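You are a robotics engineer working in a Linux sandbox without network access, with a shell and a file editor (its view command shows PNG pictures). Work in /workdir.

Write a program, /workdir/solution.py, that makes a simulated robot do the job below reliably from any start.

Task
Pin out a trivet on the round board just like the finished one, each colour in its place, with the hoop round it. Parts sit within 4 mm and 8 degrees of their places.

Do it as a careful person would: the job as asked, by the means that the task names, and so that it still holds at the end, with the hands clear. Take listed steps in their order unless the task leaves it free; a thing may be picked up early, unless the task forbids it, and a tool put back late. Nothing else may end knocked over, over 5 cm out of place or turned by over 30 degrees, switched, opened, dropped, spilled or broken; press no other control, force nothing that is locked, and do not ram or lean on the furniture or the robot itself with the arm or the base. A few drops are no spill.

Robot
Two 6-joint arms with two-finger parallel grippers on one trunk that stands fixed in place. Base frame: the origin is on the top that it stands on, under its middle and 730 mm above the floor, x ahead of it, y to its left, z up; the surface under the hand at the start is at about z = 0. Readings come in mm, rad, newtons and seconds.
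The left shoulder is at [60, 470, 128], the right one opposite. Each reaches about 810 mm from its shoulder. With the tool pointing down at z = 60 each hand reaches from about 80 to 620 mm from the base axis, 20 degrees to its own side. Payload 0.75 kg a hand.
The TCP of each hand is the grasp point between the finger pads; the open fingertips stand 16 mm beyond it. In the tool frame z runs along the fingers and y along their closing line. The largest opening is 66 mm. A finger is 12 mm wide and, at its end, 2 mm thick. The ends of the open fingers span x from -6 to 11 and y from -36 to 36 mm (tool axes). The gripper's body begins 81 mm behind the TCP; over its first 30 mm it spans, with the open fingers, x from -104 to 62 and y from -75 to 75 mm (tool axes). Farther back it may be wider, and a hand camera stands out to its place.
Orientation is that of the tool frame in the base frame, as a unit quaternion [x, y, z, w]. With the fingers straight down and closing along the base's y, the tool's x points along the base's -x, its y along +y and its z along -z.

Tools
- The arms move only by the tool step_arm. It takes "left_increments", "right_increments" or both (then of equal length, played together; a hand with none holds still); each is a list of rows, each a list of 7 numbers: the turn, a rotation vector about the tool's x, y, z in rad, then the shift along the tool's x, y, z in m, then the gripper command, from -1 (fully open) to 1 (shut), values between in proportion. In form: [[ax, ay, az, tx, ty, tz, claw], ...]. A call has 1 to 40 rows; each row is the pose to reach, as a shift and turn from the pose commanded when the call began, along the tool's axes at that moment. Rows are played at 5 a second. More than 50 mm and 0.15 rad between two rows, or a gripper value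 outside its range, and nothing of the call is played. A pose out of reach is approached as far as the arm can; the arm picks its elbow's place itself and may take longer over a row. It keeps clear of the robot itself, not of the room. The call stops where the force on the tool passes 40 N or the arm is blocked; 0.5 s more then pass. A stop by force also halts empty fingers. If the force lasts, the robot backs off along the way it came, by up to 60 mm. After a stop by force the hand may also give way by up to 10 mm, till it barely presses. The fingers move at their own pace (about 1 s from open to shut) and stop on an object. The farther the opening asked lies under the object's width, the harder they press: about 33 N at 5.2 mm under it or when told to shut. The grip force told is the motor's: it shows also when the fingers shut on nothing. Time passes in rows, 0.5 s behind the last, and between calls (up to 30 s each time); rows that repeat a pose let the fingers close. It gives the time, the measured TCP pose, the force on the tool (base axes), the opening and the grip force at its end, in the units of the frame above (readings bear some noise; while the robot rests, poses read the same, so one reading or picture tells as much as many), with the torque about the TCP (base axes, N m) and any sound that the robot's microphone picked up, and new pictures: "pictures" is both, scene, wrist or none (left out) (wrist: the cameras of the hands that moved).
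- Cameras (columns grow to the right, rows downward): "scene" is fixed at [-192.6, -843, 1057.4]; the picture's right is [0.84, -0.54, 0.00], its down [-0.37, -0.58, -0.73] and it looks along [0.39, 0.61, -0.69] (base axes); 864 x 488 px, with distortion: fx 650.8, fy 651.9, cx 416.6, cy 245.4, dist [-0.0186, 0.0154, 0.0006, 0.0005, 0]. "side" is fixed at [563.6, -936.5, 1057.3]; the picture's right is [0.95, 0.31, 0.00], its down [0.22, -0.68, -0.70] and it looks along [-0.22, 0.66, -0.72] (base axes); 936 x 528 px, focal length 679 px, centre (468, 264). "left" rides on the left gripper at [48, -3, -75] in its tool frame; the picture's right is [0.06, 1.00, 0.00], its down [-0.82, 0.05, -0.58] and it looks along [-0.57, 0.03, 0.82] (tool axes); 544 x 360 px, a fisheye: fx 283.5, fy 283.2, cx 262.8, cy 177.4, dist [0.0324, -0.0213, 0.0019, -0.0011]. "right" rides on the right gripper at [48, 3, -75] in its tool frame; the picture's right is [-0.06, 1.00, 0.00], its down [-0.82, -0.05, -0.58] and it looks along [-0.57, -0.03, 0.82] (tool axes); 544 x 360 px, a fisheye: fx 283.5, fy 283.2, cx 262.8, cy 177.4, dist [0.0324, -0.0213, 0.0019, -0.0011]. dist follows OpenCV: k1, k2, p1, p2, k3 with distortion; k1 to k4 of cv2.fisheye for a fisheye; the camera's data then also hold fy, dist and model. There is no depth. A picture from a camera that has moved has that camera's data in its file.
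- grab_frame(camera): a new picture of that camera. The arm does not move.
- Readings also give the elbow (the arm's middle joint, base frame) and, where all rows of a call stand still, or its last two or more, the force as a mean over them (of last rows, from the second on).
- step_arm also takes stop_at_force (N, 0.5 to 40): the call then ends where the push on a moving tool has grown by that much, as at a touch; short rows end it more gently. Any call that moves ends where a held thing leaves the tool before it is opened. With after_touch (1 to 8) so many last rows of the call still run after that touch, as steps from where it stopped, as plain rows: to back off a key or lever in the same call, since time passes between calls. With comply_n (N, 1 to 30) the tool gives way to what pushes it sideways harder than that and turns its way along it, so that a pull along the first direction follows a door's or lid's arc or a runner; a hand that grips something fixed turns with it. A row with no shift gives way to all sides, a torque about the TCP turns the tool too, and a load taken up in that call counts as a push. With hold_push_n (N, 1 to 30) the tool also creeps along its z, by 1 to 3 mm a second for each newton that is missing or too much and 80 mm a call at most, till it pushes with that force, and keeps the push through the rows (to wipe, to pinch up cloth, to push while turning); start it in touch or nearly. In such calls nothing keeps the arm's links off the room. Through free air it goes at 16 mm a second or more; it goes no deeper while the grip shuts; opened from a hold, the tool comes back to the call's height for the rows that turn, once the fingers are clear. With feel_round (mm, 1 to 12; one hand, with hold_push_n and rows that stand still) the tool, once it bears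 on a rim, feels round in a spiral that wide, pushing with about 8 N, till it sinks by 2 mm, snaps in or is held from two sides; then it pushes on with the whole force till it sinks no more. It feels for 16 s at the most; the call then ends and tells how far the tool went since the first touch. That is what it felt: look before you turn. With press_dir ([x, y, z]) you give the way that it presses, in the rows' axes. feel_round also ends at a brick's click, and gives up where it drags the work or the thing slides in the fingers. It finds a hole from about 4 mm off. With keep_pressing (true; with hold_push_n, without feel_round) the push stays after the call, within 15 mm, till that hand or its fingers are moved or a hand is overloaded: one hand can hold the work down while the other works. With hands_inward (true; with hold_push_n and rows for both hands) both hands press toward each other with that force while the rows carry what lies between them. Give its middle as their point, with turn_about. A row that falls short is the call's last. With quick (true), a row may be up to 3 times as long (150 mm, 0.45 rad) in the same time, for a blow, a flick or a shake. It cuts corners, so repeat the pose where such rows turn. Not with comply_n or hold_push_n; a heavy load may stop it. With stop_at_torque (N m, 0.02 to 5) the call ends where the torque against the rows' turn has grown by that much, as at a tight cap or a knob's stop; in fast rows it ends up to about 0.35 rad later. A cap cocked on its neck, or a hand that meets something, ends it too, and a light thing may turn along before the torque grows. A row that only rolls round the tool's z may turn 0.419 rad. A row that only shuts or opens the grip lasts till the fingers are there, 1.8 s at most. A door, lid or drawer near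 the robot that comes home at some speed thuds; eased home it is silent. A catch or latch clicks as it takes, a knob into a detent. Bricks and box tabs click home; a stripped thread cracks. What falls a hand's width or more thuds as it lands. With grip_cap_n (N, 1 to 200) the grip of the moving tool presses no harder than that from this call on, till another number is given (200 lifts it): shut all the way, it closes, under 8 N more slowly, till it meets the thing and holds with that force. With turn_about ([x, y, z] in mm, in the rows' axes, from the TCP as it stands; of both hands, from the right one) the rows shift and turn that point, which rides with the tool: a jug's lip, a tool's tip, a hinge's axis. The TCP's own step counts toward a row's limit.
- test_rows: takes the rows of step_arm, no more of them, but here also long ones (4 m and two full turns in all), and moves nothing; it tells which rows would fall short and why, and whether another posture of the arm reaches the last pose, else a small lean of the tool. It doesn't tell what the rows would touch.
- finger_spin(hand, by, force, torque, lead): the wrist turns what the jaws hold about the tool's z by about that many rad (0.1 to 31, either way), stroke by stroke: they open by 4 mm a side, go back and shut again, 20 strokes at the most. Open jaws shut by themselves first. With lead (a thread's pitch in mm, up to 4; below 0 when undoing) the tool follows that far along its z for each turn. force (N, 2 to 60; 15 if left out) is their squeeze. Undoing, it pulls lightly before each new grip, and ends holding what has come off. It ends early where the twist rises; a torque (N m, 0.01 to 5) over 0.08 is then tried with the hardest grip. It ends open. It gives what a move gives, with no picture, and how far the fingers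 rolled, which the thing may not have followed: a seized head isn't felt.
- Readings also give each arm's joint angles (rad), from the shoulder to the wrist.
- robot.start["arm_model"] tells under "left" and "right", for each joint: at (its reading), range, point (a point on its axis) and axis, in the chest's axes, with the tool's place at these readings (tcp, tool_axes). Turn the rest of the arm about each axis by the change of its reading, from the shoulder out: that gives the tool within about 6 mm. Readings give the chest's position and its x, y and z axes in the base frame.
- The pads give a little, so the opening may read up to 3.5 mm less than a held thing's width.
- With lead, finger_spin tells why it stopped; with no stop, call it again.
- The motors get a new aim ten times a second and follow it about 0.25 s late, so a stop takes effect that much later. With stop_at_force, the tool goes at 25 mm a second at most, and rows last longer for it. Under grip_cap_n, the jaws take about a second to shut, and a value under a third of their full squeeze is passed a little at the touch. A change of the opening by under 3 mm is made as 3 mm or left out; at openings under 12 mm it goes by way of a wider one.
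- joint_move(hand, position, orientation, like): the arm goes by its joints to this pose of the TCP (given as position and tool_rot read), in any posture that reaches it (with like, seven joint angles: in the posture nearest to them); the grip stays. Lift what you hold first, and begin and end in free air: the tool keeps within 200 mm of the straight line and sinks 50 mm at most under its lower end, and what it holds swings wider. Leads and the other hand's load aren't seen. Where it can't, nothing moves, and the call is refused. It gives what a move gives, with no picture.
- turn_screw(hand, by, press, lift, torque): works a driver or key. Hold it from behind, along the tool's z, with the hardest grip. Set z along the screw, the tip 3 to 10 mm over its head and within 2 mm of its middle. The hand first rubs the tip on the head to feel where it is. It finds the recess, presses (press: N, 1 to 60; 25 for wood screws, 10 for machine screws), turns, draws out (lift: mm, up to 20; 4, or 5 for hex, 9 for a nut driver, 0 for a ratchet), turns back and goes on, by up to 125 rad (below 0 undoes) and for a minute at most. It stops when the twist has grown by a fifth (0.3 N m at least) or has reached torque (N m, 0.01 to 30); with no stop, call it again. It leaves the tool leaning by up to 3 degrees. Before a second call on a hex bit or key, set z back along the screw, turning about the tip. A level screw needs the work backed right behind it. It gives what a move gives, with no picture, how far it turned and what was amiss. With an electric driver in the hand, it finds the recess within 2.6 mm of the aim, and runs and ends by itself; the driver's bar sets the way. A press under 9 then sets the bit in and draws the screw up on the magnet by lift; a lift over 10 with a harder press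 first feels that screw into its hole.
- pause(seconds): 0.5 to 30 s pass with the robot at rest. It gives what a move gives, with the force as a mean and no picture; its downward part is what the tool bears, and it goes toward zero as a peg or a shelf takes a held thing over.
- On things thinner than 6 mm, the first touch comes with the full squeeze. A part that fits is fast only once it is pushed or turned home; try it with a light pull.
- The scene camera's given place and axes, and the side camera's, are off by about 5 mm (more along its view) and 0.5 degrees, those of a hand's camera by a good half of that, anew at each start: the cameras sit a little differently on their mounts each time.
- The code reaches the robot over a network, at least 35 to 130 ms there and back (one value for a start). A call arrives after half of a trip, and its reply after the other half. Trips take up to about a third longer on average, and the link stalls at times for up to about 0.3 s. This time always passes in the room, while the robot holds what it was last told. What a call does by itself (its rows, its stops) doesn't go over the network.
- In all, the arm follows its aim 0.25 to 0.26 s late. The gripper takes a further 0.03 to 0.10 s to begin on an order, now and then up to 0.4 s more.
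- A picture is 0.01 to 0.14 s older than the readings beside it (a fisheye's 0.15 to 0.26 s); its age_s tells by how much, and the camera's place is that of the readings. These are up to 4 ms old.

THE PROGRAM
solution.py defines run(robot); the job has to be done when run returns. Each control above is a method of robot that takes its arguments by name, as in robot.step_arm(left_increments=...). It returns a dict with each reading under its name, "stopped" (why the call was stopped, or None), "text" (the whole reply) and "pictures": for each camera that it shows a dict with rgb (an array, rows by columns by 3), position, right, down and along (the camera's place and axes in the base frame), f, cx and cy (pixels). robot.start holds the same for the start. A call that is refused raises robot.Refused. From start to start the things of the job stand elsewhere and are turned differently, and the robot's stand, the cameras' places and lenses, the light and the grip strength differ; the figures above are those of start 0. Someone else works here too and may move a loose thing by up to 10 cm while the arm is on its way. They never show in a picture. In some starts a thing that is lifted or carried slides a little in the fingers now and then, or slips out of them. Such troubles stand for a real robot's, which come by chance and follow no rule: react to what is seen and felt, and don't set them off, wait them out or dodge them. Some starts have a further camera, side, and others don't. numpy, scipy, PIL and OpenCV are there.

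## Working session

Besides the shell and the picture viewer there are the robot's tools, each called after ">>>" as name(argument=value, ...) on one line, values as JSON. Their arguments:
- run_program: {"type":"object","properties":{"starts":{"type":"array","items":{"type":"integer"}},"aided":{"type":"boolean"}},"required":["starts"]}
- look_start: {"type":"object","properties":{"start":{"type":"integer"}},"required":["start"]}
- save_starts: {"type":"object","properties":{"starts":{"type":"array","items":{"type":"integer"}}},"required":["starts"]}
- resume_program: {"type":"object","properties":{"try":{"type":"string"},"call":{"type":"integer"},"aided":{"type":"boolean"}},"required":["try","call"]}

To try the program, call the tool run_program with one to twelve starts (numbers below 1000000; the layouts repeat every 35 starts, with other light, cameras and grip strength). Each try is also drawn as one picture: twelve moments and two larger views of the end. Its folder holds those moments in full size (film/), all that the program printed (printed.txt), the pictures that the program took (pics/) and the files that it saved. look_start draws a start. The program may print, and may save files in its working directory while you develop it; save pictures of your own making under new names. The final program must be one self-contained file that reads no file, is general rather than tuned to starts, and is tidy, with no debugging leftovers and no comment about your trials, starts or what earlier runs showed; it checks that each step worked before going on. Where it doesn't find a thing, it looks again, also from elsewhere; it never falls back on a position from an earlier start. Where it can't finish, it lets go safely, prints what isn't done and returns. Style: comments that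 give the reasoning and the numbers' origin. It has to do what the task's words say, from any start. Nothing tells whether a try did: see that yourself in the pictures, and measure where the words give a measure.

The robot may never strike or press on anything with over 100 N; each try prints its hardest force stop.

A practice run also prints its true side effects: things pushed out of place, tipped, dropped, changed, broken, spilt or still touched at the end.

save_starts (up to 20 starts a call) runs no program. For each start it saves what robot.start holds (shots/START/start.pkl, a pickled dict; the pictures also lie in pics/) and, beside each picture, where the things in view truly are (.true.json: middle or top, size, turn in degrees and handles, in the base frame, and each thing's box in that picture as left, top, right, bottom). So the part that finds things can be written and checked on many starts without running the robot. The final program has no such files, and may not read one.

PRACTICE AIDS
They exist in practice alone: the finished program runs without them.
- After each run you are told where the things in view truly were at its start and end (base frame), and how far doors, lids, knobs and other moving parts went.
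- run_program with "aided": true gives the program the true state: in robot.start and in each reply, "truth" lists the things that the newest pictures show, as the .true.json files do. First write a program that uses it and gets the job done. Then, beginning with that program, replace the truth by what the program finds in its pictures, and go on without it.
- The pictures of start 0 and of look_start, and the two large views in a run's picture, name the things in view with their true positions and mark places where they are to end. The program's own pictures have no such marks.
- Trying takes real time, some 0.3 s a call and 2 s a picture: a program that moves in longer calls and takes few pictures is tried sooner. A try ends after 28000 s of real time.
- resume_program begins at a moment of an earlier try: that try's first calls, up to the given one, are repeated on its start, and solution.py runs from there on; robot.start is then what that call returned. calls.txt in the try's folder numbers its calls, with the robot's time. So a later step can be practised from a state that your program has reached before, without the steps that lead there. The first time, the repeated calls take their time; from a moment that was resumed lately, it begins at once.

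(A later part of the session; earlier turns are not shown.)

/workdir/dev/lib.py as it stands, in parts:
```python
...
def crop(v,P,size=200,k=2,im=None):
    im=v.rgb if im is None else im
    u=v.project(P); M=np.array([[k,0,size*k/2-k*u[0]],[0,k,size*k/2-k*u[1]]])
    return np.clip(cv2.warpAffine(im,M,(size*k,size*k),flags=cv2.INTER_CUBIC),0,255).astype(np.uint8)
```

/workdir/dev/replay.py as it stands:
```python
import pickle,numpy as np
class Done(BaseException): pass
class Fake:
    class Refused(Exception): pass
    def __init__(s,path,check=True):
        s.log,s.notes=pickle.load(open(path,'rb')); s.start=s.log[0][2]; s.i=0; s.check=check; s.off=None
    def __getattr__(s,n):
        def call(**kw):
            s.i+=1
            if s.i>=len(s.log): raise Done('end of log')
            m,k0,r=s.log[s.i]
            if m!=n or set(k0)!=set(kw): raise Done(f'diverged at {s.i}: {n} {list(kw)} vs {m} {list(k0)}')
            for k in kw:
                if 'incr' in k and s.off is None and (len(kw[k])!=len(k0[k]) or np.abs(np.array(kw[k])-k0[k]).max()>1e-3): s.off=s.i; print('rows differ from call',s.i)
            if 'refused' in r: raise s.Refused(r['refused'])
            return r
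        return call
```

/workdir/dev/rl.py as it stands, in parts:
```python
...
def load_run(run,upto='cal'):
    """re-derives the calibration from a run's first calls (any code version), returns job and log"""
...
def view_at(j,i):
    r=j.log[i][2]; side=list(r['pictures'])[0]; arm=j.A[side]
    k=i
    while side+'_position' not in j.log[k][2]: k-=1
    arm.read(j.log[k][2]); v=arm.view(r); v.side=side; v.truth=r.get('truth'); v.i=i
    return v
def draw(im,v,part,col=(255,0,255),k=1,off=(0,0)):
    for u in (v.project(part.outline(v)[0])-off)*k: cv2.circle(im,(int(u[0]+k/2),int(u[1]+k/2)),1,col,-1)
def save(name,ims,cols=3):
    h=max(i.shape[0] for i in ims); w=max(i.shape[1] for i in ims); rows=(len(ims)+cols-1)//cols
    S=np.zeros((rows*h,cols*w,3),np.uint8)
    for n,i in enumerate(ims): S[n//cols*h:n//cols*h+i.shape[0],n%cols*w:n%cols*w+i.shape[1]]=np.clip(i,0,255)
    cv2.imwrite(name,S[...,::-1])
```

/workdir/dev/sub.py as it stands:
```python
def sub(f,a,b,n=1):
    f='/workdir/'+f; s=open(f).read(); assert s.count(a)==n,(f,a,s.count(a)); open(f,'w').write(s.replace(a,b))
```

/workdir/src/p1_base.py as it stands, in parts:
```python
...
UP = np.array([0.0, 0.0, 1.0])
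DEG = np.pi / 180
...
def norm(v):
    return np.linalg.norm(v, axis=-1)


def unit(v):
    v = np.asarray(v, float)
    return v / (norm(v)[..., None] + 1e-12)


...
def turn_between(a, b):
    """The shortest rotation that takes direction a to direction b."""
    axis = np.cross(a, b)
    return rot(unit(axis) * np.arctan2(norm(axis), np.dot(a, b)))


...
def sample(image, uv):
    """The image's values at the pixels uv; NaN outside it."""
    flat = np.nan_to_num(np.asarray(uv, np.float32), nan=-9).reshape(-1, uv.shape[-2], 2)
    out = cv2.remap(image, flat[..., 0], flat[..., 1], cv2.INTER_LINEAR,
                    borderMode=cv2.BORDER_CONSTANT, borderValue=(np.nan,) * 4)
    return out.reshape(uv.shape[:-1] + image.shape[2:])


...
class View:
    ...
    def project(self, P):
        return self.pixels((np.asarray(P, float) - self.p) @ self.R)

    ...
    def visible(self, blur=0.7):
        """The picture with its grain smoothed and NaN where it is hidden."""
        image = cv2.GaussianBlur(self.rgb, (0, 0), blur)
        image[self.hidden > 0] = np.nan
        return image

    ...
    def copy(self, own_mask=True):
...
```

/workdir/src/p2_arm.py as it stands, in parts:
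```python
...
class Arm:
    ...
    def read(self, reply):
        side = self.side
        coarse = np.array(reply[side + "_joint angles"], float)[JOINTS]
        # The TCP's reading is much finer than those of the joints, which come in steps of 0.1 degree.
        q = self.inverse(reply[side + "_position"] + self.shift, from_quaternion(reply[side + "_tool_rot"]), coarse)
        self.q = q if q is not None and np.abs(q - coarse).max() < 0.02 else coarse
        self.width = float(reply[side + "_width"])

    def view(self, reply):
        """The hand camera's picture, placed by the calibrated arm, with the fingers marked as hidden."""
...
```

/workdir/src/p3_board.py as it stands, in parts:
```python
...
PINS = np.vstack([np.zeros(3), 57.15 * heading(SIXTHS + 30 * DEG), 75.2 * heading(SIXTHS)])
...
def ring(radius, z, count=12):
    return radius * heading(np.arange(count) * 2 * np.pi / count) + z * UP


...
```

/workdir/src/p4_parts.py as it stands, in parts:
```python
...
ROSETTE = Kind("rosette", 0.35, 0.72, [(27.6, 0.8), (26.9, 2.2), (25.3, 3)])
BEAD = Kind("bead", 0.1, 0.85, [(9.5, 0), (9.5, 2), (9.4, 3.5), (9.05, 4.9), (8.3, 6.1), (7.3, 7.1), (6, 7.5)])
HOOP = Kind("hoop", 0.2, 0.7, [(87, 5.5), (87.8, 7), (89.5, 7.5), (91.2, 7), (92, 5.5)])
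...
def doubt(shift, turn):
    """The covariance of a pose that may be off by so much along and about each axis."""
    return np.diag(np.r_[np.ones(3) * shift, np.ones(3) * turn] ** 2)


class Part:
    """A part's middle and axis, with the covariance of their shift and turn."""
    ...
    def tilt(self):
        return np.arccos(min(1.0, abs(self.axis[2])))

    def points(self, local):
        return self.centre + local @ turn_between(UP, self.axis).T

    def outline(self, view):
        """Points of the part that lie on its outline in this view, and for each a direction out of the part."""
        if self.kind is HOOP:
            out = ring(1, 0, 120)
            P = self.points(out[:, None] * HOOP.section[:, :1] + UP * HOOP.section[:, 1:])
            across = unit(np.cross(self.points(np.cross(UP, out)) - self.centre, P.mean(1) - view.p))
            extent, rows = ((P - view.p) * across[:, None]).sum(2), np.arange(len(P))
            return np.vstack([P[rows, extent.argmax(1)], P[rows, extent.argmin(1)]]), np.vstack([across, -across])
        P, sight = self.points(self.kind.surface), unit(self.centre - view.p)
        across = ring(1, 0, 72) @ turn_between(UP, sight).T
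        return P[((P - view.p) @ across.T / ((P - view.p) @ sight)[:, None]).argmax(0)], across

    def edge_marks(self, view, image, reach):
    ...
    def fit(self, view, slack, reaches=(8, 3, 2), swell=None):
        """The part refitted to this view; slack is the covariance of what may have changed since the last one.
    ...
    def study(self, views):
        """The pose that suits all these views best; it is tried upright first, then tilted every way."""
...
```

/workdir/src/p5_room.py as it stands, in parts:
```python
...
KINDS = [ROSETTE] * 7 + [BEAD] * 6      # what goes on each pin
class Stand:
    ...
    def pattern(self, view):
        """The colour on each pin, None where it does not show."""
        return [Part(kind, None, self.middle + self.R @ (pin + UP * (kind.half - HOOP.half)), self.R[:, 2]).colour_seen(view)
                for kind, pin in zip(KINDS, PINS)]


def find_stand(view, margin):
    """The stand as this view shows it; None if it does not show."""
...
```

```bash
cd /workdir; cat dev/trace.py dev/rl.py dev/lib.py dev/sub.py dev/plan_test.py dev/exp5.py
```

```text
# ======== development tracer (not part of the final program) ========
import pickle,time,traceback
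np.set_printoptions(precision=1,suppress=True,linewidth=200)
class Tap:
    def __init__(s,robot): s._r=robot; s.start=robot.start; s.Refused=robot.Refused; s.log=[('start',{},robot.start)]; s.truth=robot.start.get('truth'); s.t=0
    def __getattr__(s,n):
        f=getattr(s._r,n)
        def call(**kw):
            try: r=f(**kw)
            except s.Refused as e: s.log.append((n,kw,{'refused':str(e)})); raise
            s.log.append((n,kw,r)); s.t=r.get('time_s',s.t)
            if r.get('pictures'): s.truth=r.get('truth')
            if r.get('stopped') or any('reach' in k for k in r): T('   STOP',r.get('stopped'),[(k,r[k]) for k in r if 'reach' in k])
            return r
        return call
_tap=None; _out=None
def T(*a): print(f'{len(_tap.log)-1:4d} {_tap.t:6.0f}',*a,file=_out,flush=True)
def _true(part,c=None):
    c=part.centre if c is None else c
    xs=[x for x in (_tap.truth or []) if part.kind.name in x['name'] and norm(np.array(x['centre'])-c)<45]
    if not xs: return ''
    x=min(xs,key=lambda x:norm(np.array(x['centre'])-c)); return f"[true {x['name'].split()[0]} {x['centre']} t{x['tilt']}]"
def _d(p): return f'{p} {p.centre} t{p.tilt()/DEG:.0f} m{p.match:.2f} {_true(p)}' if p else 'None'
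def _wrap(cls,name,after,before=None):
    f=cls.__dict__[name]; static=isinstance(f,staticmethod); f=f.__func__ if static else f
    def g(*a,**k):
        pre=before(*a,**k) if before else None
        r=f(*a,**k); after(r,pre,*a,**k); return r
    setattr(cls,name,staticmethod(g) if static else g)
_wrap(Bench,'find_board_and_stand',lambda r,_,s:T('board',s.board.centre,'stand',s.stand.middle,f'{s.stand.yaw/DEG:.0f}'))
_wrap(Bench,'calibrate',lambda r,_,s,a:T('cal',a.side,len(a.sights),s.board.centre,f'{s.board.yaw/DEG:.1f}',a.offsets/DEG,a.shift,f'chi {np.sqrt(np.mean([x.misfit(a,s.board)**2 for x in a.sights])):.2f}'))
_wrap(Bench,'read_sample',lambda r,_,s:T('sample',''.join(c[0] for c in r),s.stand.middle,f'{s.stand.yaw/DEG:.0f}'))
_wrap(Bench,'notice',lambda r,_,s,v:T('   notice',' '.join(f'{p.colour[0]}{p.kind.name[0].upper()}{p.centre.round().astype(int).tolist()}{p.match:.2f}'.replace(' ','')+('' if _tap.truth is None or p.colour in _true(p) else '?FALSE') for p in r)))
_wrap(Bench,'inspect',lambda r,_,s,h:T('  inspect',h.centre,'->',_d(r)))
_wrap(Job,'fill',lambda r,_,s,seat:T('DONE' if seat in s.seated else 'FAILED',seat,_true(seat)),lambda s,seat:T('FILL',seat,seat.centre))
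_wrap(Job,'plan_grasp',lambda r,_,s,p,seat:T('  grasp',r[0].side,'hold',r[2].centre,f'tilt {lean_for(r[2])[0]/DEG:.0f} turn {wrap(bearing(np.cross(r[0].forward(r[1])[1][:,1],UP))-bearing(p.centre-r[0].shoulder))/DEG:.0f}','direct' if r[3] else 'INDIRECT'))
_wrap(Job,'check_load',lambda r,old,s,a,v,*k:T('   load',a.load.centre,np.array(lean_for(a.load))/DEG,f'm{a.load.match:.2f} sw{a.load.swell:.1f} w{a.width:.1f}','same' if old is a.load else 'new','at',a.load.placed(*a.pose()).centre,f't{a.load.placed(*a.pose()).tilt()/DEG:.0f}',_true(a.load,a.load.placed(*a.pose()).centre)),lambda s,a,*k:a.load)
_wrap(Job,'board_shift',lambda r,_,s,a,v,p:T('   shift',r))
_wrap(Arm,'settle',lambda r,n,a,p,g,*k:T('   settle',r,len(_tap.log)-n,a.place_of(p)-g),lambda *a:len(_tap.log))
_wrap(Job,'insert',lambda r,_,s,a,seat:T('  insert',r))
_wrap(Job,'set_down',lambda r,_,s,a,seat:T('  SETDOWN',a.place_of(a.load.centre)))
_wrap(Job,'recover',lambda r,_,s,seat:None,lambda s,seat:T('  TROUBLE',traceback.format_exc().strip().split('\n')[-1]))
def _shows(r,_,s,v,seat):
    p=seat.fit(v,doubt([1,1,1.5],.07),(5,3,2)); T('   shows' if r else '   NOSHOW',seat,p.centre-seat.centre,f't{p.tilt()/DEG:.0f} m{p.match:.2f} s{p.seen:.2f}',p.colour_seen(v),_true(p))
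_wrap(Job,'shows',_shows)
_run=run
def run(robot):
    global _tap,_out
    _tap=Tap(robot); _out=open(TRACE if 'TRACE' in globals() else 'trace.txt','w'); t=time.time(); c=time.process_time()
    try: _run(_tap)
    except Exception: T(traceback.format_exc()); raise
    finally:
        T(f'END real {time.time()-t:.0f}s cpu {time.process_time()-c:.0f}s pictures',sum(bool(l[2].get('pictures')) for l in _tap.log))
        if 'TRACE' not in globals(): pickle.dump((_tap.log,[]),open('log.pkl','wb'))
exec(open('/workdir/dev/lib.py').read())
from replay import Fake,Done
def load_run(run,upto='cal'):
    """re-derives the calibration from a run's first calls (any code version), returns job and log"""
    f=Fake(f'/workdir/runs/{run}/log.pkl'); log=f.log
    j=Job(f); A={a.side:a for a in j.arms}
    for i,(n,kw,r) in enumerate(log):
        P=r.get('pictures') or {}
        if n=='grab_frame' and 'scene' in P:
            v=View(P['scene']); j.board=Board(board_candidates(v)[0][1]); j.map_room(find_stand(v,30))
        elif n=='step_arm' and P:
            arm=A[list(P)[0]]; arm.read(r); view=arm.view(r); board=Board(j.board.centre,j.board.yaw)
            if abs(norm(view.p-board.centre))>330 or norm(np.cross(view.R@arm.mount[1].T@SIGHT,board.centre-view.p))>100:
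                if len(A['right'].sights)>=3: break
                continue
            if not arm.sights: board.centre=min((p for _,p in board_candidates(view)),key=lambda p:norm(p-board.centre))
            view,_=board.locate_camera(view,(25,15),(15,3*DEG)); board.yaw+=board.turn_seen(view)
            view,spots=board.locate_camera(view,(10,5,3,3),(15,5*DEG))
            if spots>=6: arm.sights.append(Sight(view,board)); calibrate(j.arms,j.board)
        if i>19: break
    j.log=log; j.A=A
    return j
def view_at(j,i):
    r=j.log[i][2]; side=list(r['pictures'])[0]; arm=j.A[side]
    k=i
    while side+'_position' not in j.log[k][2]: k-=1
    arm.read(j.log[k][2]); v=arm.view(r); v.side=side; v.truth=r.get('truth'); v.i=i
    return v
def draw(im,v,part,col=(255,0,255),k=1,off=(0,0)):
    for u in (v.project(part.outline(v)[0])-off)*k: cv2.circle(im,(int(u[0]+k/2),int(u[1]+k/2)),1,col,-1)
def save(name,ims,cols=3):
    h=max(i.shape[0] for i in ims); w=max(i.shape[1] for i in ims); rows=(len(ims)+cols-1)//cols
    S=np.zeros((rows*h,cols*w,3),np.uint8)
    for n,i in enumerate(ims): S[n//cols*h:n//cols*h+i.shape[0],n%cols*w:n%cols*w+i.shape[1]]=np.clip(i,0,255)
    cv2.imwrite(name,S[...,::-1])
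from scipy.optimize import least_squares
import sys,pickle,time,glob,json,os; sys.path.insert(0,'/workdir/dev')
from sheet import sheet
for f in sorted(glob.glob('/workdir/src/p[1-9]*.py')): exec(compile(open(f).read(),f,'exec'))
np.set_printoptions(precision=2,suppress=True,linewidth=200)
def mkview(d):
    v=object.__new__(View); v.__dict__.update(d); v.rgb=v.rgb.astype(np.float32); return v
def crop(v,P,size=200,k=2,im=None):
    im=v.rgb if im is None else im
    u=v.project(P); M=np.array([[k,0,size*k/2-k*u[0]],[0,k,size*k/2-k*u[1]]])
    return np.clip(cv2.warpAffine(im,M,(size*k,size*k),flags=cv2.INTER_CUBIC),0,255).astype(np.uint8)
def sub(f,a,b,n=1):
    f='/workdir/'+f; s=open(f).read(); assert s.count(a)==n,(f,a,s.count(a)); open(f,'w').write(s.replace(a,b))
exec(open('dev/lib.py').read())
class FR:
    class Refused(Exception): pass
def setup(n):
    r=FR(); r.start=pickle.load(open(f'shots/{n}/start.pkl','rb'))
    T=[]
    for f in glob.glob(f'shots/{n}/pics/*.true.json'):
        for x in json.load(open(f))['things']:
            if not any(y['name']==x['name'] and norm(np.array(x['centre'])-y['centre'])<6 for y in T): T.append(x)
    j=Job(r); j.rows=0; j.det=0
    for a in j.arms:
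        def follow(path,look=False,a=a):
            if path is None: raise Trouble('no route')
            j.rows+=len(path); a.q=path[-1].copy()
        a.follow=follow
    views=[View(r.start['pictures'][c]) for c in('scene','side') if c in r.start['pictures']]
    b=max([board_candidates(v)[0] for v in views],key=lambda s:s[0])[1]
    j.board=Board([min((230,280,330),key=lambda x:abs(x-b[0])),40,18])
    st=[x for x in T if 'finished' in x['name']]
    stand=None
    for v in views: stand=stand or find_stand(v,30)
    if stand is None and st:
        yaw=(st[0]['yaw']+90)*DEG; stand=Stand(np.array(st[0]['centre'])*[1,1,0]-27*heading(yaw)+106*UP,yaw,30)
    j.map_room(stand)
    P=Heights.places(); sh=j.board.centre[0]-280
    j.wood[:]=0
    j.wood[(abs(P[...,0]-200)<17)&(P[...,1]<-85)&(P[...,1]>-360)]=1
    ros=[x for x in T if 'rosette' in x['name'] and x['centre'][1]>0]
    for x in T:
        if x['centre'][1]<-590: continue
        k=ROSETTE if 'rosette' in x['name'] else BEAD if 'bead' in x['name'] else HOOP if 'hoop' in x['name'] else None
        if k:
            c=np.array(x['centre'],float)
            if k is not ROSETTE: c[2]-=.5
            j.loose.append(Part(k,x['name'].split()[0],c,UP*np.cos(x['tilt']*DEG)+heading(x['yaw']*DEG)*np.sin(x['tilt']*DEG)))
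    return j
def one(n):
    t0=time.time(); j=setup(n); out=[]
    if j.stand is None: print(n,'no stand'); return
    for a in j.arms: j.park(a)
    cal=[]
    for arm in j.arms:
        k=0; outward=-np.sign(arm.shoulder[1])
        for yaw,tilt,roll,d in CALIBRATION_VIEWS:
            R=pointing(bearing(j.board.centre-arm.shoulder)-outward*yaw*DEG,tilt*DEG,roll*DEG); q=arm.posture(j.board.centre-R@SIGHT*d,R)
            if q is None or j.room(arm,q)<16 or not j.route(arm,q): continue
            j.travel(arm,q); k+=1
        cal.append(k)
    ns=0
    for distance,arm,(yaw,tilt) in itertools.product((300,360),j.arms,((0,30),(20,25),(-20,25),(0,15))):
        q=j.viewpoint(arm,j.stand.middle+40*j.stand.R[:,2],pointing(j.stand.yaw+yaw*DEG,tilt*DEG),distance-40)
        ns+= q is not None and bool(j.route(arm,q))
    j.map_room(Stand(j.stand.middle,j.stand.yaw,8))
    sv=sum(len(list(itertools.islice(j.views_of(np.array([x,y,0.]),330),1))) for y in (-400,-220,-40,150,340) for x in (70,270,470))
    names=dict(s='striped',b='black',c='cream',r='red',g='green')
    j.seats=[Part(k,names[c],p+k.half*UP) for k,c,p in zip(KINDS,'sbcrbcrcgcgcg',j.board.world(PINS))]+[Part(HOOP,'striped',j.board.centre+7.5*UP)]
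    for seat in j.seats:
        for attempt in range(3):
            H=[p for p in j.loose if p.alike(seat)]
            if not H: out.append('-'); j.seated.append(seat); break
            part=min(H,key=lambda p:norm(p.centre-seat.centre))
            try:
                nv=len(list(itertools.islice(j.views_of(part.centre,300 if part.kind is HOOP else 175),3)))
                t=time.time(); arm,q,load,direct=j.plan_grasp(part,seat); t=time.time()-t
                pad=load.centre*[1,0,1]; j.travel(arm,arm.shifted(q,pad,HOVER*UP)); arm.q=arm.shifted(q,pad,14*UP); arm.load=load; j.loose.remove(part)
                R=arm.forward(q)[1]; turn=wrap(bearing(np.cross(R[:,1],UP))-bearing(part.centre-arm.shoulder))/DEG
                s=f"{arm.side[0]}{lean_for(load)[0]/DEG:.0f}"+(f"/{turn:.0f}" if abs(turn)>100 else '')+('' if nv==3 else f'v{nv}')+(f'({t:.0f}s)' if t>3 else '')
                if direct:
                    c,q=j.plan_seating(arm,load,seat,j.obstacles()); j.travel(arm,arm.shifted(q,j.underside(load),24*UP)); arm.load=None; j.seated.append(seat); out.append(s+('!' if c>2.5 else '')); break
                arm.nudge=arm.settle=lambda *a:None; j.check_load=lambda *a:None
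                j.set_down(arm,seat); p=load.placed(*arm.pose()); p.centre[2]=p.kind.half; p.axis=UP; j.loose.append(p); arm.load=None
                out.append(s+f'>[{part.centre[0]:.0f},{part.centre[1]:.0f}>{p.centre[0]:.0f},{p.centre[1]:.0f}]')
            except Trouble as e:
                out.append(f'FAIL({e} {part.centre})')
                for a in j.arms: a.load=None
                break
    for a in j.arms: j.park(a)
    print(n,int(j.board.centre[0]),cal,ns,sv,' '.join(out),f'rows {j.rows} {time.time()-t0:.0f}s',flush=True)
if __name__=='__main__':
    for n in map(int,sys.argv[1:]): one(n)
import pickle
np.set_printoptions(precision=1,suppress=True,linewidth=200)
def quat(R):
    v=rotvec(R); a=norm(v); return [*map(float,unit(v)*np.sin(a/2)),float(np.cos(a/2))]
def run(robot):
    a=Arm(robot,'right'); L=[]; rng=np.random.default_rng(0)
    home=a.posture(level(a.shoulder)+[200,0,220],pointing(0)); a.follow(a.swing(a.joints(),home))
    print('lag before sync',(a.aim-a.q)*1e3)
    p,R=a.forward(home); r=robot.joint_move(hand='right',position=list(map(float,p)),orientation=quat(R)); a.read(r); a.aim=home.copy(); a.bias[:]=0
    print('lag after sync',(a.aim-a.q)*1e3,r['time_s'],r['text'][:300])
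    def play(tag,aims):
        q0,aim0=a.q.copy(),a.aim.copy(); a.play(aims); L.append(dict(tag=tag,q0=q0,aim0=aim0,q=a.q.copy(),aim=a.aim.copy(),n=len(aims)))
    for k in range(14):
        az=rng.uniform(20,75)*DEG; rr=rng.uniform(180,540); R=pointing(az+rng.uniform(-1,1),rng.uniform(-10,25)*DEG)
        P=level(a.shoulder)+heading(az)*rr+UP*rng.uniform(90,130)
        q=a.posture(P,R)
        if q is None or P[0]>340 or norm(P[:2])<220: continue
        play('go',a.swing(a.aim,q))
        for s in(1,-1): play(f'all{s}',list(np.linspace(a.aim,q+s*np.array([.015,.035,.025,.02,.02,.02]),9)[1:]))
    q=a.posture(np.array([260,-20,100.]),pointing(65*DEG,5*DEG)); play('go',a.swing(a.aim,q))
    e=np.eye(6)*1e-3
    for k in range(5): play('still',[a.aim]*3)
    for name,j,band in(('elbow',2,13),('shoulder',1,27),('base',0,3)):
        for style in('jump','ramp','slow'):
            for k in range(8 if j==2 else 4):
                s=1 if k%2 else -1
                if style=='jump': steps=band+np.linspace(0,6,3)
                elif style=='ramp': steps=np.r_[np.linspace(0,band,4)[1:],band+np.linspace(0,6,4)[1:]]
                else: steps=np.r_[band*.4,band*.7,np.linspace(band*.8,band+6,10)]
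                play(f'{name} {style} rev',[a.aim+e[j]*s*x for x in steps])
                play(f'{name} {style} same',[a.aim+e[j]*s*x for x in np.linspace(0,3,{'jump':2,'ramp':3,'slow':5}[style])[1:]])
    for k in range(8):
        c=q+e[2]*rng.uniform(-4,4)+e[1]*rng.uniform(-4,4); A=np.array([4,19,11,6,7,6])*1e-3
        play('dither',[c+A*(-1)**i*(1-i/7) for i in range(7) for _ in range(2)]+[c])
    pickle.dump(L,open('L.pkl','wb'))
```

View /workdir/start0/pics/000_scene.png

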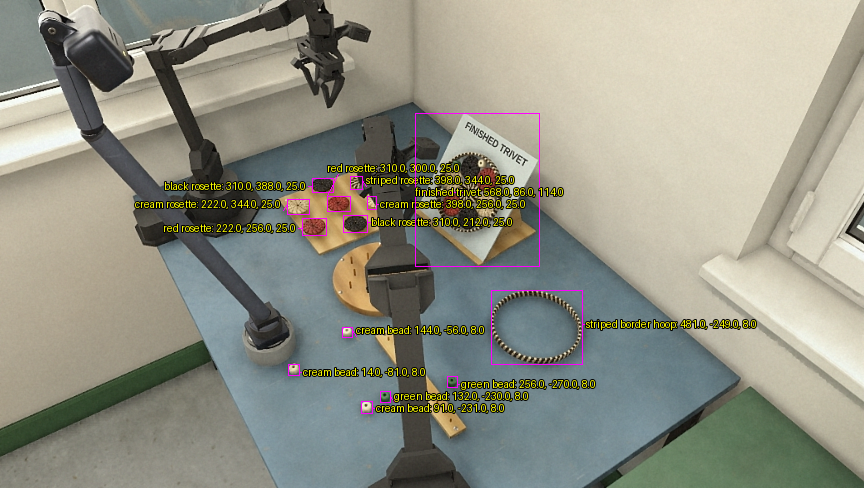

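```bash
cd /workdir; cat runs/010_start0/trace.txt; cat > dev/k1.py <<'E'
exec(open('/workdir/dev/rl.py').read())
j=load_run('010_start0'); ims=[]
for i,(n,kw,r) in enumerate(j.log):
    if i>=19 and r.get('pictures'):
        v=view_at(j,i); s=find_stand(v,8); im=v.rgb.copy()
        print(i,v.side,None if s is None else (s.middle,s.yaw/DEG,s.pattern(v)))
        if s:
            for kind,pin in zip(KINDS,PINS):
                draw(im,v,Part(kind,None,s.middle+s.R@(pin+UP*(kind.half-HOOP.half)),s.R[:,2]))
        ims.append(im)
save('/workdir/pics/k1.png',ims,2)
E
python dev/k1.py
```

```text
   3     10 board [275.  45.  18.] stand [536.7  87.  114. ] 9
  10     35 cal left 7 [276.6  34.3  18. ] -0.9 [ 0.  -0.5  0.4  3.3 -1.7 -0.6] [ 0.  -0.   0.5] chi 0.48
  18     69 cal right 7 [283.3  36.2  18. ] -0.1 [ 1.8  0.4 -0.1 -6.2 -0.2 -1.2] [-0.4  1.3  0.1] chi 0.96
  24     96 END real 64s cpu 3s pictures 20
20 left (array([547.68,  78.  , 106.  ]), np.float64(5.0), ['striped', 'black', 'cream', 'red', 'black', 'cream', 'red', None, 'green', None, 'green', None, 'green'])
21 left (array([544.68,  79.  , 106.  ]), np.float64(4.0), ['striped', 'black', 'cream', 'red', 'black', 'cream', 'red', None, 'green', None, 'green', 'cream', 'green'])
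22 left (array([544.65,  78.  , 106.  ]), np.float64(6.0), ['striped', 'black', 'cream', 'red', 'black', 'cream', 'red', 'cream', 'green', None, 'green', 'cream', 'green'])
23 left (array([543.68,  78.  , 106.  ]), np.float64(5.0), ['striped', 'black', 'cream', 'red', 'black', 'cream', 'red', 'cream', 'green', None, 'green', None, 'green'])
```

View /workdir/pics/k1.png

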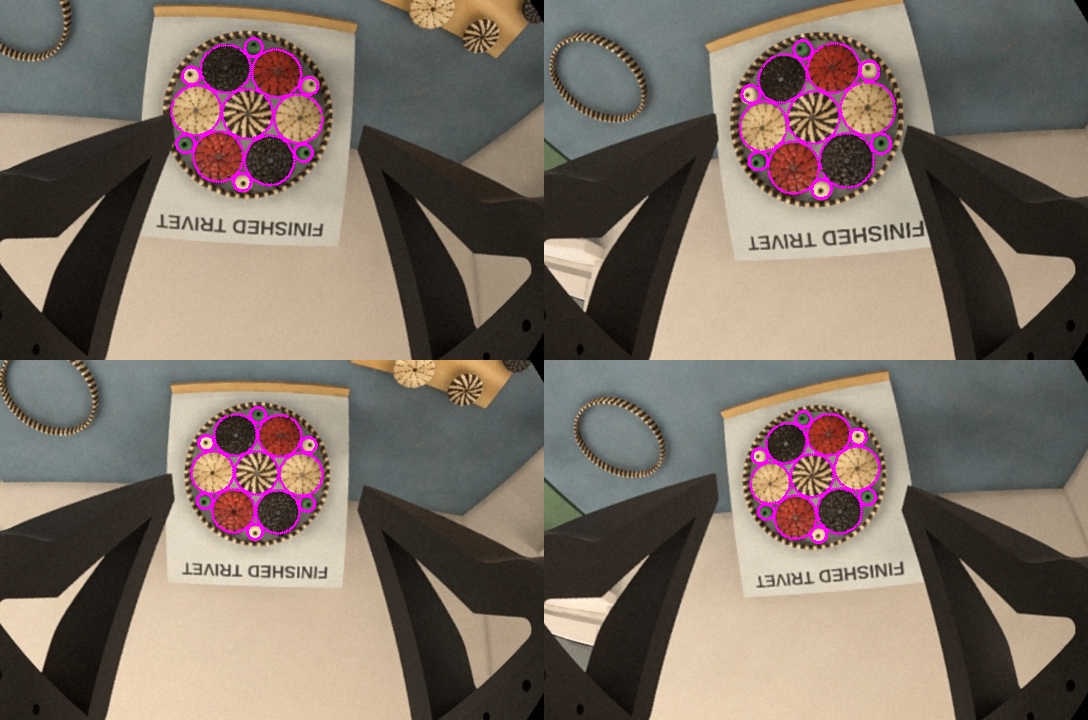

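```bash
cd /workdir; cat dev/replay.py; python - <<'E'
import json
d=json.load(open('shots/3/pics/000_left.true.json')); print(d.keys()); print(d['things'][:3])
E
ls runs; ls runs/008_start17 | head; grep -c . runs/010_start20/trace.txt; grep FALSE runs/010_start20/trace.txt | head -12 | cut -c1-260
```

```text
import pickle,numpy as np
class Done(BaseException): pass
class Fake:
    class Refused(Exception): pass
    def __init__(s,path,check=True):
        s.log,s.notes=pickle.load(open(path,'rb')); s.start=s.log[0][2]; s.i=0; s.check=check; s.off=None
    def __getattr__(s,n):
        def call(**kw):
            s.i+=1
            if s.i>=len(s.log): raise Done('end of log')
            m,k0,r=s.log[s.i]
            if m!=n or set(k0)!=set(kw): raise Done(f'diverged at {s.i}: {n} {list(kw)} vs {m} {list(k0)}')
            for k in kw:
                if 'incr' in k and s.off is None and (len(kw[k])!=len(k0[k]) or np.abs(np.array(kw[k])-k0[k]).max()>1e-3): s.off=s.i; print('rows differ from call',s.i)
            if 'refused' in r: raise s.Refused(r['refused'])
            return r
        return call
dict_keys(['time_s', 'things'])
[{'name': 'striped rosette', 'centre': [398.0, 344.0, 25.0], 'size': [55.0, 55.0, 6.0], 'yaw': 90.0, 'tilt': 0, 'foot_top_z': [22.0, 28.0], 'box': [195, 18, 255, 76]}, {'name': 'cream rosette', 'centre': [222.0, 344.0, 25.0], 'size': [55.0, 55.0, 6.0], 'yaw': 90.0, 'tilt': 0, 'foot_top_z': [22.0, 28.0], 'box': [213, -143, 282, -97]}, {'name': 'red rosette', 'centre': [222.0, 256.0, 25.0], 'size': [55.0, 55.0, 6.0], 'yaw': 90.0, 'tilt': 0, 'foot_top_z': [22.0, 28.0], 'box': [117, -141, 195, -86]}]
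003_start7
004_start0
005_start0
005_start7
006_start0
007_start0
008_start109
008_start17
008_start20
008_start7
009_start20
010_start0
010_start20
011_start0
011_start7
calls.txt
film
film.png
log.pkl
pics
printed.txt
solution.py
1223
  28    111    notice cR[324,-68,0]0.88?FALSE
  33    134    notice gB[93,-5,12]0.99 bR[314,208,21]0.94 rR[315,297,21]0.96 cR[405,252,21]0.91 rR[225,253,22]0.95 cR[346,354,-13]0.65?FALSE sR[405,341,23]0.81
  34    139    notice cB[315,-128,9]0.97 cR[401,252,22]0.95 bR[368,104,33]0.95?FALSE
  35    142    notice bR[312,207,20]0.92 cR[401,251,22]0.88 sR[403,340,22]0.80 cR[349,116,20]0.75?FALSE
  38    157    notice bR[312,207,23]0.86 sR[403,340,23]0.71 rR[328,259,-43]0.65?FALSE
  51    204    notice sR[288,54,23]0.80 cR[257,63,25]0.78?FALSE
  57    241    notice sR[285,53,25]0.65 cR[252,61,16]0.83?FALSE
 155    478    notice bR[315,207,23]0.85 sR[154,154,4]0.75 sR[200,115,21]0.60?FALSE
 174    536    notice rR[224,252,26]0.92 cR[205,198,26]0.63?FALSE
 189    596    notice sR[280,37,20]0.79 cR[273,138,16]0.72?FALSE
 219    680    notice gB[93,-8,11]0.98 sR[288,-2,-22]0.73?FALSE
 221    696    notice cB[300,46,15]0.69?FALSE sR[323,86,18]0.63?FALSE
```

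```bash
cd /workdir; cat > dev/k2.py <<'E'
exec(open('/workdir/dev/rl.py').read())
def chroma(c): c=np.asarray(c,float)+3; return np.array([np.log(c[0]/c[1]),np.log(c[2]/c[1])])
for run in ['008_start109','008_start17','008_start20','008_start7','010_start0','010_start20']:
    try: j=load_run(run)
    except Exception as e: print(run,'ERR',e); continue
    S={}
    idx=[i for i,(n,kw,r) in enumerate(j.log) if i>0 and r.get('pictures') and list(r['pictures'])[0] in('left','right')]
    for i in idx[:90]:
        v=view_at(j,i); im=v.visible(0.4)
        if i<19:
            P=j.board.centre+np.vstack([ring(r,0,30) for r in(20,40,66,88)]); c=sample(im,v.project(P)); c=c[np.isfinite(c[:,0])]
            if len(c)>30: S.setdefault((v.side,'board'),[]).append(np.median(c,0))
        for x in v.truth or []:
            k=ROSETTE if 'rosette' in x['name'] else BEAD if 'bead' in x['name'] else None
            if not k or x['centre'][1]<-590 or x['tilt']>3: continue
            p=Part(k,None,x['centre'])
            if norm(p.centre-v.p)>400: continue
            p=p.fit(v,doubt(4,0.001),(12,4,2))
            if p.match<.75 or p.seen<.8: continue
            if k is BEAD: P=p.centre+np.vstack([ring(r,0) for r in(4.5,6,7.5)])@turn_between(UP,unit(v.p-p.centre)).T
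            else: P=p.points(np.vstack([ring(r,3,30) for r in(8,13,17,20,23)]))
            c=sample(im,v.project(P)); c=c[np.isfinite(c[:,0])]
            S.setdefault((v.side,x['name']),[]).append(np.median(c,0))
    for side in('left','right'):
        if (side,'board') not in S: continue
        W=np.array([chroma(c) for c in S[side,'board']]); w=np.median(W,0)
        print(run,side,'board',w,W.std(0),np.median(S[side,'board'],0).round(),np.std(S[side,'board'],0).round())
        for (s,n),L in sorted(S.items()):
            if s==side and n!='board':
                C=np.array([chroma(c)-w for c in L]); print('     ',f'{n:16s}',len(L),C.min(0),C.max(0),np.array(L)[:,1].min().round(),np.array(L)[:,1].max().round())
E
time python dev/k2.py
```

```text
008_start109 right board [ 0.19 -0.29] [0.02 0.06] [210. 170. 126.] [17. 17. 21.]
      black rosette    3 [-0.18  0.29] [-0.17  0.32] 69.0 85.0
      cream bead       29 [-0.19  0.16] [-0.13  0.25] 172.0 254.0
      cream rosette    1 [-0.09  0.1 ] [-0.09  0.1 ] 167.0 167.0
      green bead       24 [-0.69 -0.02] [-0.6   0.12] 77.0 174.0
      red rosette      5 [0.18 0.23] [0.38 0.31] 79.0 116.0
008_start17 right board [ 0.2  -0.34] [0.05 0.04] [253. 207. 150.] [13. 18. 16.]
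      black rosette    6 [-0.15  0.27] [-0.11  0.33] 79.0 137.0
      cream bead       28 [-0.2   0.19] [-0.14  0.34] 214.0 254.0
      cream rosette    2 [-0.17  0.16] [-0.15  0.19] 242.0 245.0
      green bead       14 [-0.64  0.02] [-0.57  0.07] 111.0 185.0
      red rosette      7 [0.19 0.26] [0.44 0.32] 103.0 156.0
008_start20 right board [ 0.23 -0.38] [0.02 0.05] [215. 169. 116.] [10. 11. 13.]
      black rosette    9 [-0.16  0.24] [-0.11  0.32] 56.0 82.0
      cream bead       23 [-0.23  0.19] [-0.14  0.34] 179.0 254.0
      cream rosette    1 [-0.11  0.15] [-0.11  0.15] 186.0 186.0
      green bead       27 [-0.7 -0. ] [-0.59  0.08] 86.0 153.0
      red rosette      4 [0.32 0.25] [0.44 0.28] 81.0 97.0
008_start7 right board [ 0.24 -0.41] [0.03 0.08] [192. 151. 103.] [20. 20. 23.]
      black rosette    8 [-0.17  0.26] [-0.14  0.32] 57.0 139.0
      cream bead       20 [-0.26  0.22] [-0.17  0.4 ] 211.0 254.0
      cream rosette    1 [-0.13  0.18] [-0.13  0.18] 166.0 166.0
      green bead       7 [-0.76 -0.11] [-0.64 -0.01] 112.0 191.0
      red rosette      3 [0.02 0.3 ] [0.1  0.31] 117.0 161.0
010_start0 left board [ 0.32 -0.55] [0.   0.02] [205. 147.  85.] [2. 2. 2.]
      cream bead       1 [-0.18  0.3 ] [-0.18  0.3 ] 177.0 177.0
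      cream rosette    1 [-0.11  0.19] [-0.11  0.19] 146.0 146.0
      green bead       5 [-0.69  0.06] [-0.65  0.13] 75.0 93.0
      red rosette      2 [0.48 0.26] [0.58 0.32] 51.0 69.0
010_start0 right board [ 0.28 -0.5 ] [0.01 0.04] [213. 161.  96.] [12. 10. 10.]
      black rosette    4 [-0.17  0.33] [-0.15  0.35] 54.0 89.0
      cream bead       1 [-0.18  0.26] [-0.18  0.26] 161.0 161.0
      cream rosette    1 [-0.12  0.19] [-0.12  0.19] 182.0 182.0
      green bead       2 [-0.69  0.07] [-0.64  0.1 ] 82.0 114.0
      red rosette      3 [0.21 0.28] [0.44 0.36] 75.0 107.0
010_start20 left board [ 0.21 -0.41] [0.   0.01] [222. 179. 119.] [9. 7. 5.]
      black rosette    21 [-0.17  0.3 ] [-0.12  0.36] 44.0 66.0
      cream bead       20 [-0.19  0.25] [-0.17  0.28] 178.0 231.0
      cream rosette    9 [-0.12  0.16] [-0.1   0.18] 187.0 217.0
      green bead       37 [-0.74  0.04] [-0.59  0.12] 84.0 147.0
      red rosette      8 [0.48 0.21] [0.72 0.3 ] 60.0 88.0
      striped rosette  12 [-0.15  0.17] [-0.1   0.23] 122.0 155.0
010_start20 right board [ 0.25 -0.39] [0.01 0.04] [208. 163. 109.] [11. 11. 11.]
      black rosette    8 [-0.17  0.31] [-0.15  0.34] 53.0 102.0
      cream bead       10 [-0.22  0.24] [-0.17  0.36] 185.0 247.0
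      cream rosette    6 [-0.13  0.17] [-0.12  0.19] 171.0 183.0
      green bead       9 [-0.74  0.03] [-0.61  0.08] 91.0 137.0
      red rosette      7 [0.24 0.27] [0.42 0.32] 73.0 112.0
      striped rosette  1 [-0.11  0.16] [-0.11  0.16] 115.0 115.0
real	0m45.697s
user	0m44.748s
sys	0m0.921s
```

```bash
cd /workdir; cat > dev/k3.py <<'E'
exec(open('/workdir/dev/rl.py').read())
import re
j=load_run('010_start20'); ims=[]; seen=[]
for line in open('runs/010_start20/trace.txt'):
    if 'notice' in line and 'FALSE' in line:
        i=int(line.split()[0])
        for m in re.finditer(r'(\w)([RBH])\[(-?\d+),(-?\d+),(-?\d+)\](\d\.\d\d)\?FALSE',line):
            c=np.array([float(m[k]) for k in(3,4,5)])
            if any(norm(c-o)<25 and t==m[1]+m[2] for o,t in seen): continue
            seen.append((c,m[1]+m[2])); v=view_at(j,i); k={'R':ROSETTE,'B':BEAD,'H':HOOP}[m[2]]
            p=Part(k,None,c).study([v]); im=v.rgb.copy()
            for u in v.project(p.outline(v)[0][::3]): cv2.circle(im,(int(u[0]+.5),int(u[1]+.5)),0,(255,0,255),-1)
            a=crop(v,c,110,2,im); cv2.putText(a,f'{i} {m[1]}{m[2]} {m[6]} t{p.tilt()/DEG:.0f} s{p.seen:.1f}',(2,14),0,.5,(0,255,255),1); ims.append(a)
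print(len(ims)); save('pics/k3.png',ims[:42],7)
E
time python dev/k3.py
```

```text
75
real	0m29.041s
user	0m28.666s
sys	0m0.488s
```

View /workdir/pics/k3.png

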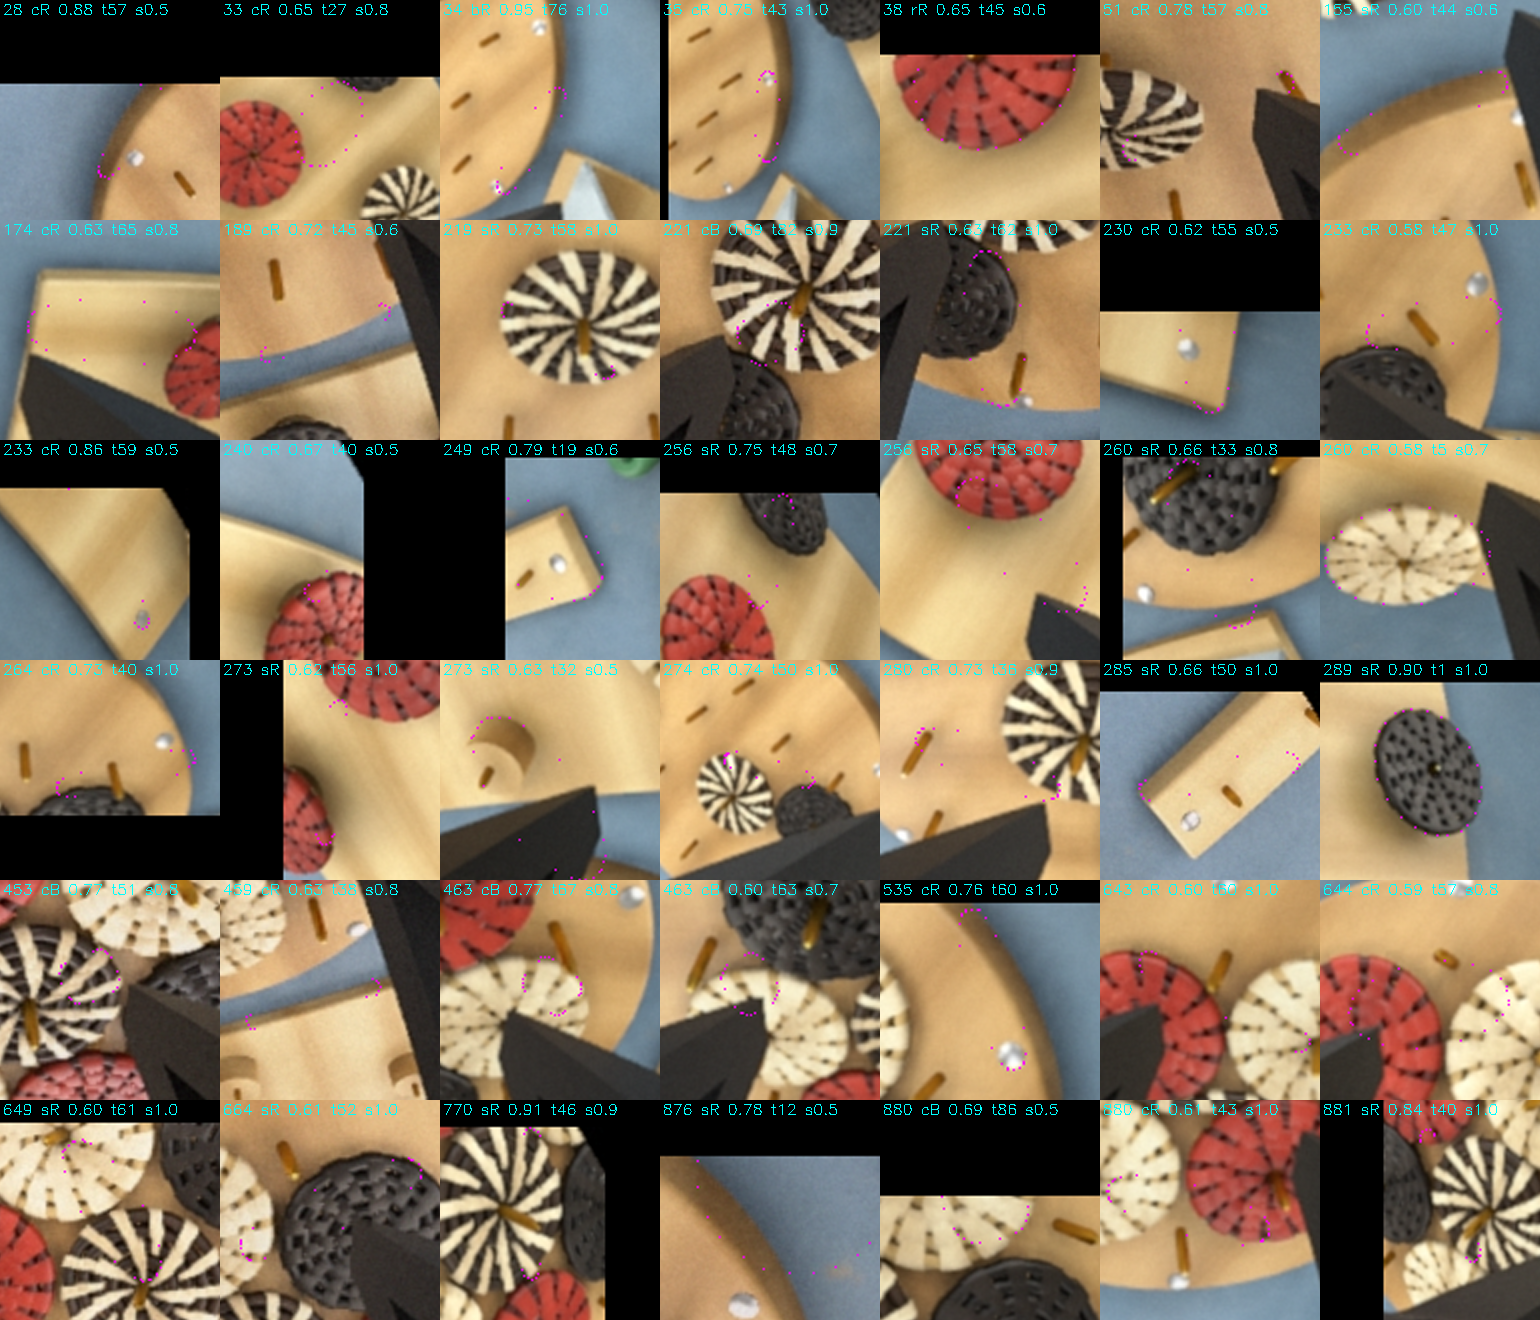

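```bash
cd /workdir; cp -r src bak/src_c4; python - <<'E'
exec(open('dev/sub.py').read())
sub('src/p4_parts.py','''        P, sight = self.points(self.kind.surface), unit(self.centre - view.p)
        across = ring(1, 0, 72) @ turn_between(UP, sight).T
        return P[((P - view.p) @ across.T / ((P - view.p) @ sight)[:, None]).argmax(0)], across
''','''        P = self.points(self.kind.surface)
        Q = (P - view.p) @ turn_between(UP, unit(self.centre - view.p))
        flat = (1000 * Q[:, :2] / np.maximum(Q[:, 2:], 1)).astype(np.float32)
        hull = cv2.convexHull(flat, returnPoints=False).ravel()
        hull = np.r_[hull, hull[0]]
        # The points are spread evenly, so that the share of them on an edge is a share of the outline's length.
        length = np.r_[0, np.cumsum(norm(np.diff(flat[hull], axis=0)))]
        P = np.column_stack([np.interp(np.arange(72) * length[-1] / 72, length, x) for x in P[hull].T])
        across = unit(np.cross(np.roll(P, 1, 0) - np.roll(P, -1, 0), P - view.p))
        return P, across * np.sign((across * (P - self.centre)).sum())
''')
E
sed -n 18,75p runs/010_start20/trace.txt | cut -c1-170
```

```text
  36    146    notice gB[94,0,14]0.93 bR[314,207,20]0.94 bR[315,385,20]0.92 rR[314,296,21]0.96 cR[404,250,20]0.92 cR[225,342,21]0.83 rR[225,253,22]0.97
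  37    151    notice gB[90,-7,12]1.00 bR[318,385,20]0.97 cR[229,342,20]0.83
  37    151 FILL striped rosette [280.3  36.4  21. ]
  38    157    notice bR[312,207,23]0.86 sR[403,340,23]0.71 rR[328,259,-43]0.65?FALSE
  39    161    notice bR[311,209,23]0.91 sR[402,341,25]0.77 rR[311,295,13]0.73
  39    161   inspect [403.1 340.4  21.9] -> striped rosette [402.2 340.2  24.9] t0 m0.72 [true striped [399.0, 344.0, 25.0] t0]
  39    161   grasp left hold [ 3.   0.  11.5] tilt 6 turn 4 direct
  40    165    settle True 0 [ 0.   0.9 -2.2]
  43    170    settle True 2 [ 0.7 -0.3  0.5]
  44    173    load [ 3.3 -0.  12.1] [7.1 1. ] m0.66 sw-0.6 w54.7 new at [401.9 340.   25.6] t1 [true striped [399.0, 344.0, 25.0] t0]
  46    181    load [ 8.7  0.1 15.5] [-57.6  -0. ] m0.43 sw-0.7 w54.7 new at [278.7  44.4  47.2] t67 [true striped [281.0, 43.0, 50.0] t3]
  46    181   insert False
  46    181   TROUBLE <run_path>.Trouble: there is no room to set the striped rosette down
  49    188    notice gB[93,-9,11]0.97 sR[287,49,31]0.75
  51    204    notice sR[288,54,23]0.80 cR[257,63,25]0.78?FALSE
  51    204   inspect [278.7  44.4  26. ] -> striped rosette [286.   50.1  34. ] t32 m0.76 [true striped [286.0, 54.0, 34.0] t31]
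  51    204   TROUBLE <run_path>.Trouble: no hand can get at the striped rosette
  52    206    notice sR[287,52,30]0.68
  54    222    notice gB[94,-8,11]0.99 gB[175,-49,12]0.98 sR[286,49,32]0.74 sH[398,-294,7]0.88
  54    222   inspect [286.   50.1  34. ] -> striped rosette [285.8  49.9  34.3] t32 m0.75 [true striped [286.0, 54.0, 34.0] t31]
  54    222   TROUBLE <run_path>.Trouble: no hand can get at the striped rosette
  55    225    notice gB[93,-9,11]1.00 gB[175,-50,11]1.00 sR[286,48,31]0.73 sH[398,-294,7]0.88
  57    241    notice sR[285,53,25]0.65 cR[252,61,16]0.83?FALSE
  57    241   inspect [285.8  49.9  34.3] -> striped rosette [286.   50.1  34.2] t32 m0.75 [true striped [286.0, 54.0, 34.0] t31]
  57    241   grasp left hold [ 3.   0.  11.5] tilt 12 turn 114 direct
  61    260    settle False 2 [-0.8  1.3 -3.7]
  65    265    settle True 3 [-0.4  0.2 -0.6]
  66    268    load [ 2.7  0.3 10.9] [12.5 -0.9] m0.72 sw0.0 w54.7 new at [284.6  51.6  33.2] t32 [true striped [285.0, 55.0, 34.0] t31]
  68    278    load [ 2.7  0.3 10.9] [12.5 -0.9] m0.72 sw0.0 w54.7 same at [279.2  36.5  56. ] t2 [true striped [278.0, 40.0, 56.0] t4]
  68    278    shift [ 0.2 -0.3  0.1]
  74    286    settle False 5 [-1.3  1.4 -1.5]
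  75    286    load [ 2.7  0.3 10.9] [12.5 -0.9] m0.72 sw0.0 w54.7 same at [279.2  37.6  42.9] t1 [true striped [279.0, 42.0, 43.0] t3]
  75    286    shift [-0.1 -0.4  0.2]
  77    288    settle True 2 [-0.   0.4 -0.6]
  79    292    settle True 0 [-0.3  0.6  0.4]
  80    292    load [ 4.3  0.3 16.1] [69.4 -1.9] m0.51 sw0.0 w54.7 new at [279.8  36.9  26.6] t57 [true striped [280.0, 41.0, 32.0] t2]
  81    294   insert False
  82    301    load [-9.   0.4 32.6] [65.5 -7.9] m0.50 sw0.0 w54.7 new at [166.4 118.6  28.3] t19 [true striped [163.0, 146.0, 34.0] t36]
  86    307    settle False 3 [-0.2 -0.7 -1.7]
  86    307   SETDOWN [159.8 139.3   2.8]
  89    317    notice bR[314,207,23]0.87 sR[157,163,3]0.75 rR[230,253,17]0.91
  90    321    notice bR[314,209,23]0.90 sR[158,162,4]0.79 rR[226,237,3]0.63
  90    321   inspect [159.8 139.3   3. ] -> striped rosette [158.  162.5   3. ] t0 m0.74 [true striped [157.0, 165.0, 3.0] t0]
  90    321   grasp left hold [ 3.   0.  14.3] tilt 6 turn -24 direct
  92    327    settle True 1 [ 0.5 -0.4 -0.1]
  97    334    settle False 4 [-0.5  2.1  0.2]
  98    337    load [ 0.9  0.  14.6] [6.8 0. ] m0.63 sw-0.0 w54.0 new at [156.3 162.5   3.1] t1 [true striped [156.0, 166.0, 3.0] t0]
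 100    344    load [-0.2 -1.  30.7] [67.6 -0.1] m0.42 sw-0.1 w54.0 new at [280.1  34.7  36.5] t59 [true striped [279.0, 42.0, 52.0] t3]
 100    344   insert False
 101    350    load [-1.2  0.8 32.8] [69.   0.9] m0.55 sw-1.5 w54.0 new at [163.4 142.1  23.6] t22 [true striped [156.0, 158.0, 34.0] t41]
 105    357    settle False 3 [-0.1  0.9 -1.8]
 105    357   SETDOWN [159.9 140.9   2.7]
 108    367    notice bR[315,208,23]0.86 sR[155,151,4]0.75
 109    371    notice bR[314,208,23]0.91 sR[155,151,3]0.77
 109    371   inspect [159.9 140.9   3. ] -> striped rosette [154.9 151.    3. ] t0 m0.73 [true striped [154.0, 154.0, 3.0] t0]
 109    371   grasp left hold [ 3.   0.  14.3] tilt 6 turn -5 direct
 112    378    settle True 2 [-1.4  0.2 -0.6]
 113    380    settle True 0 [ 0.1 -0.4  0.5]
```

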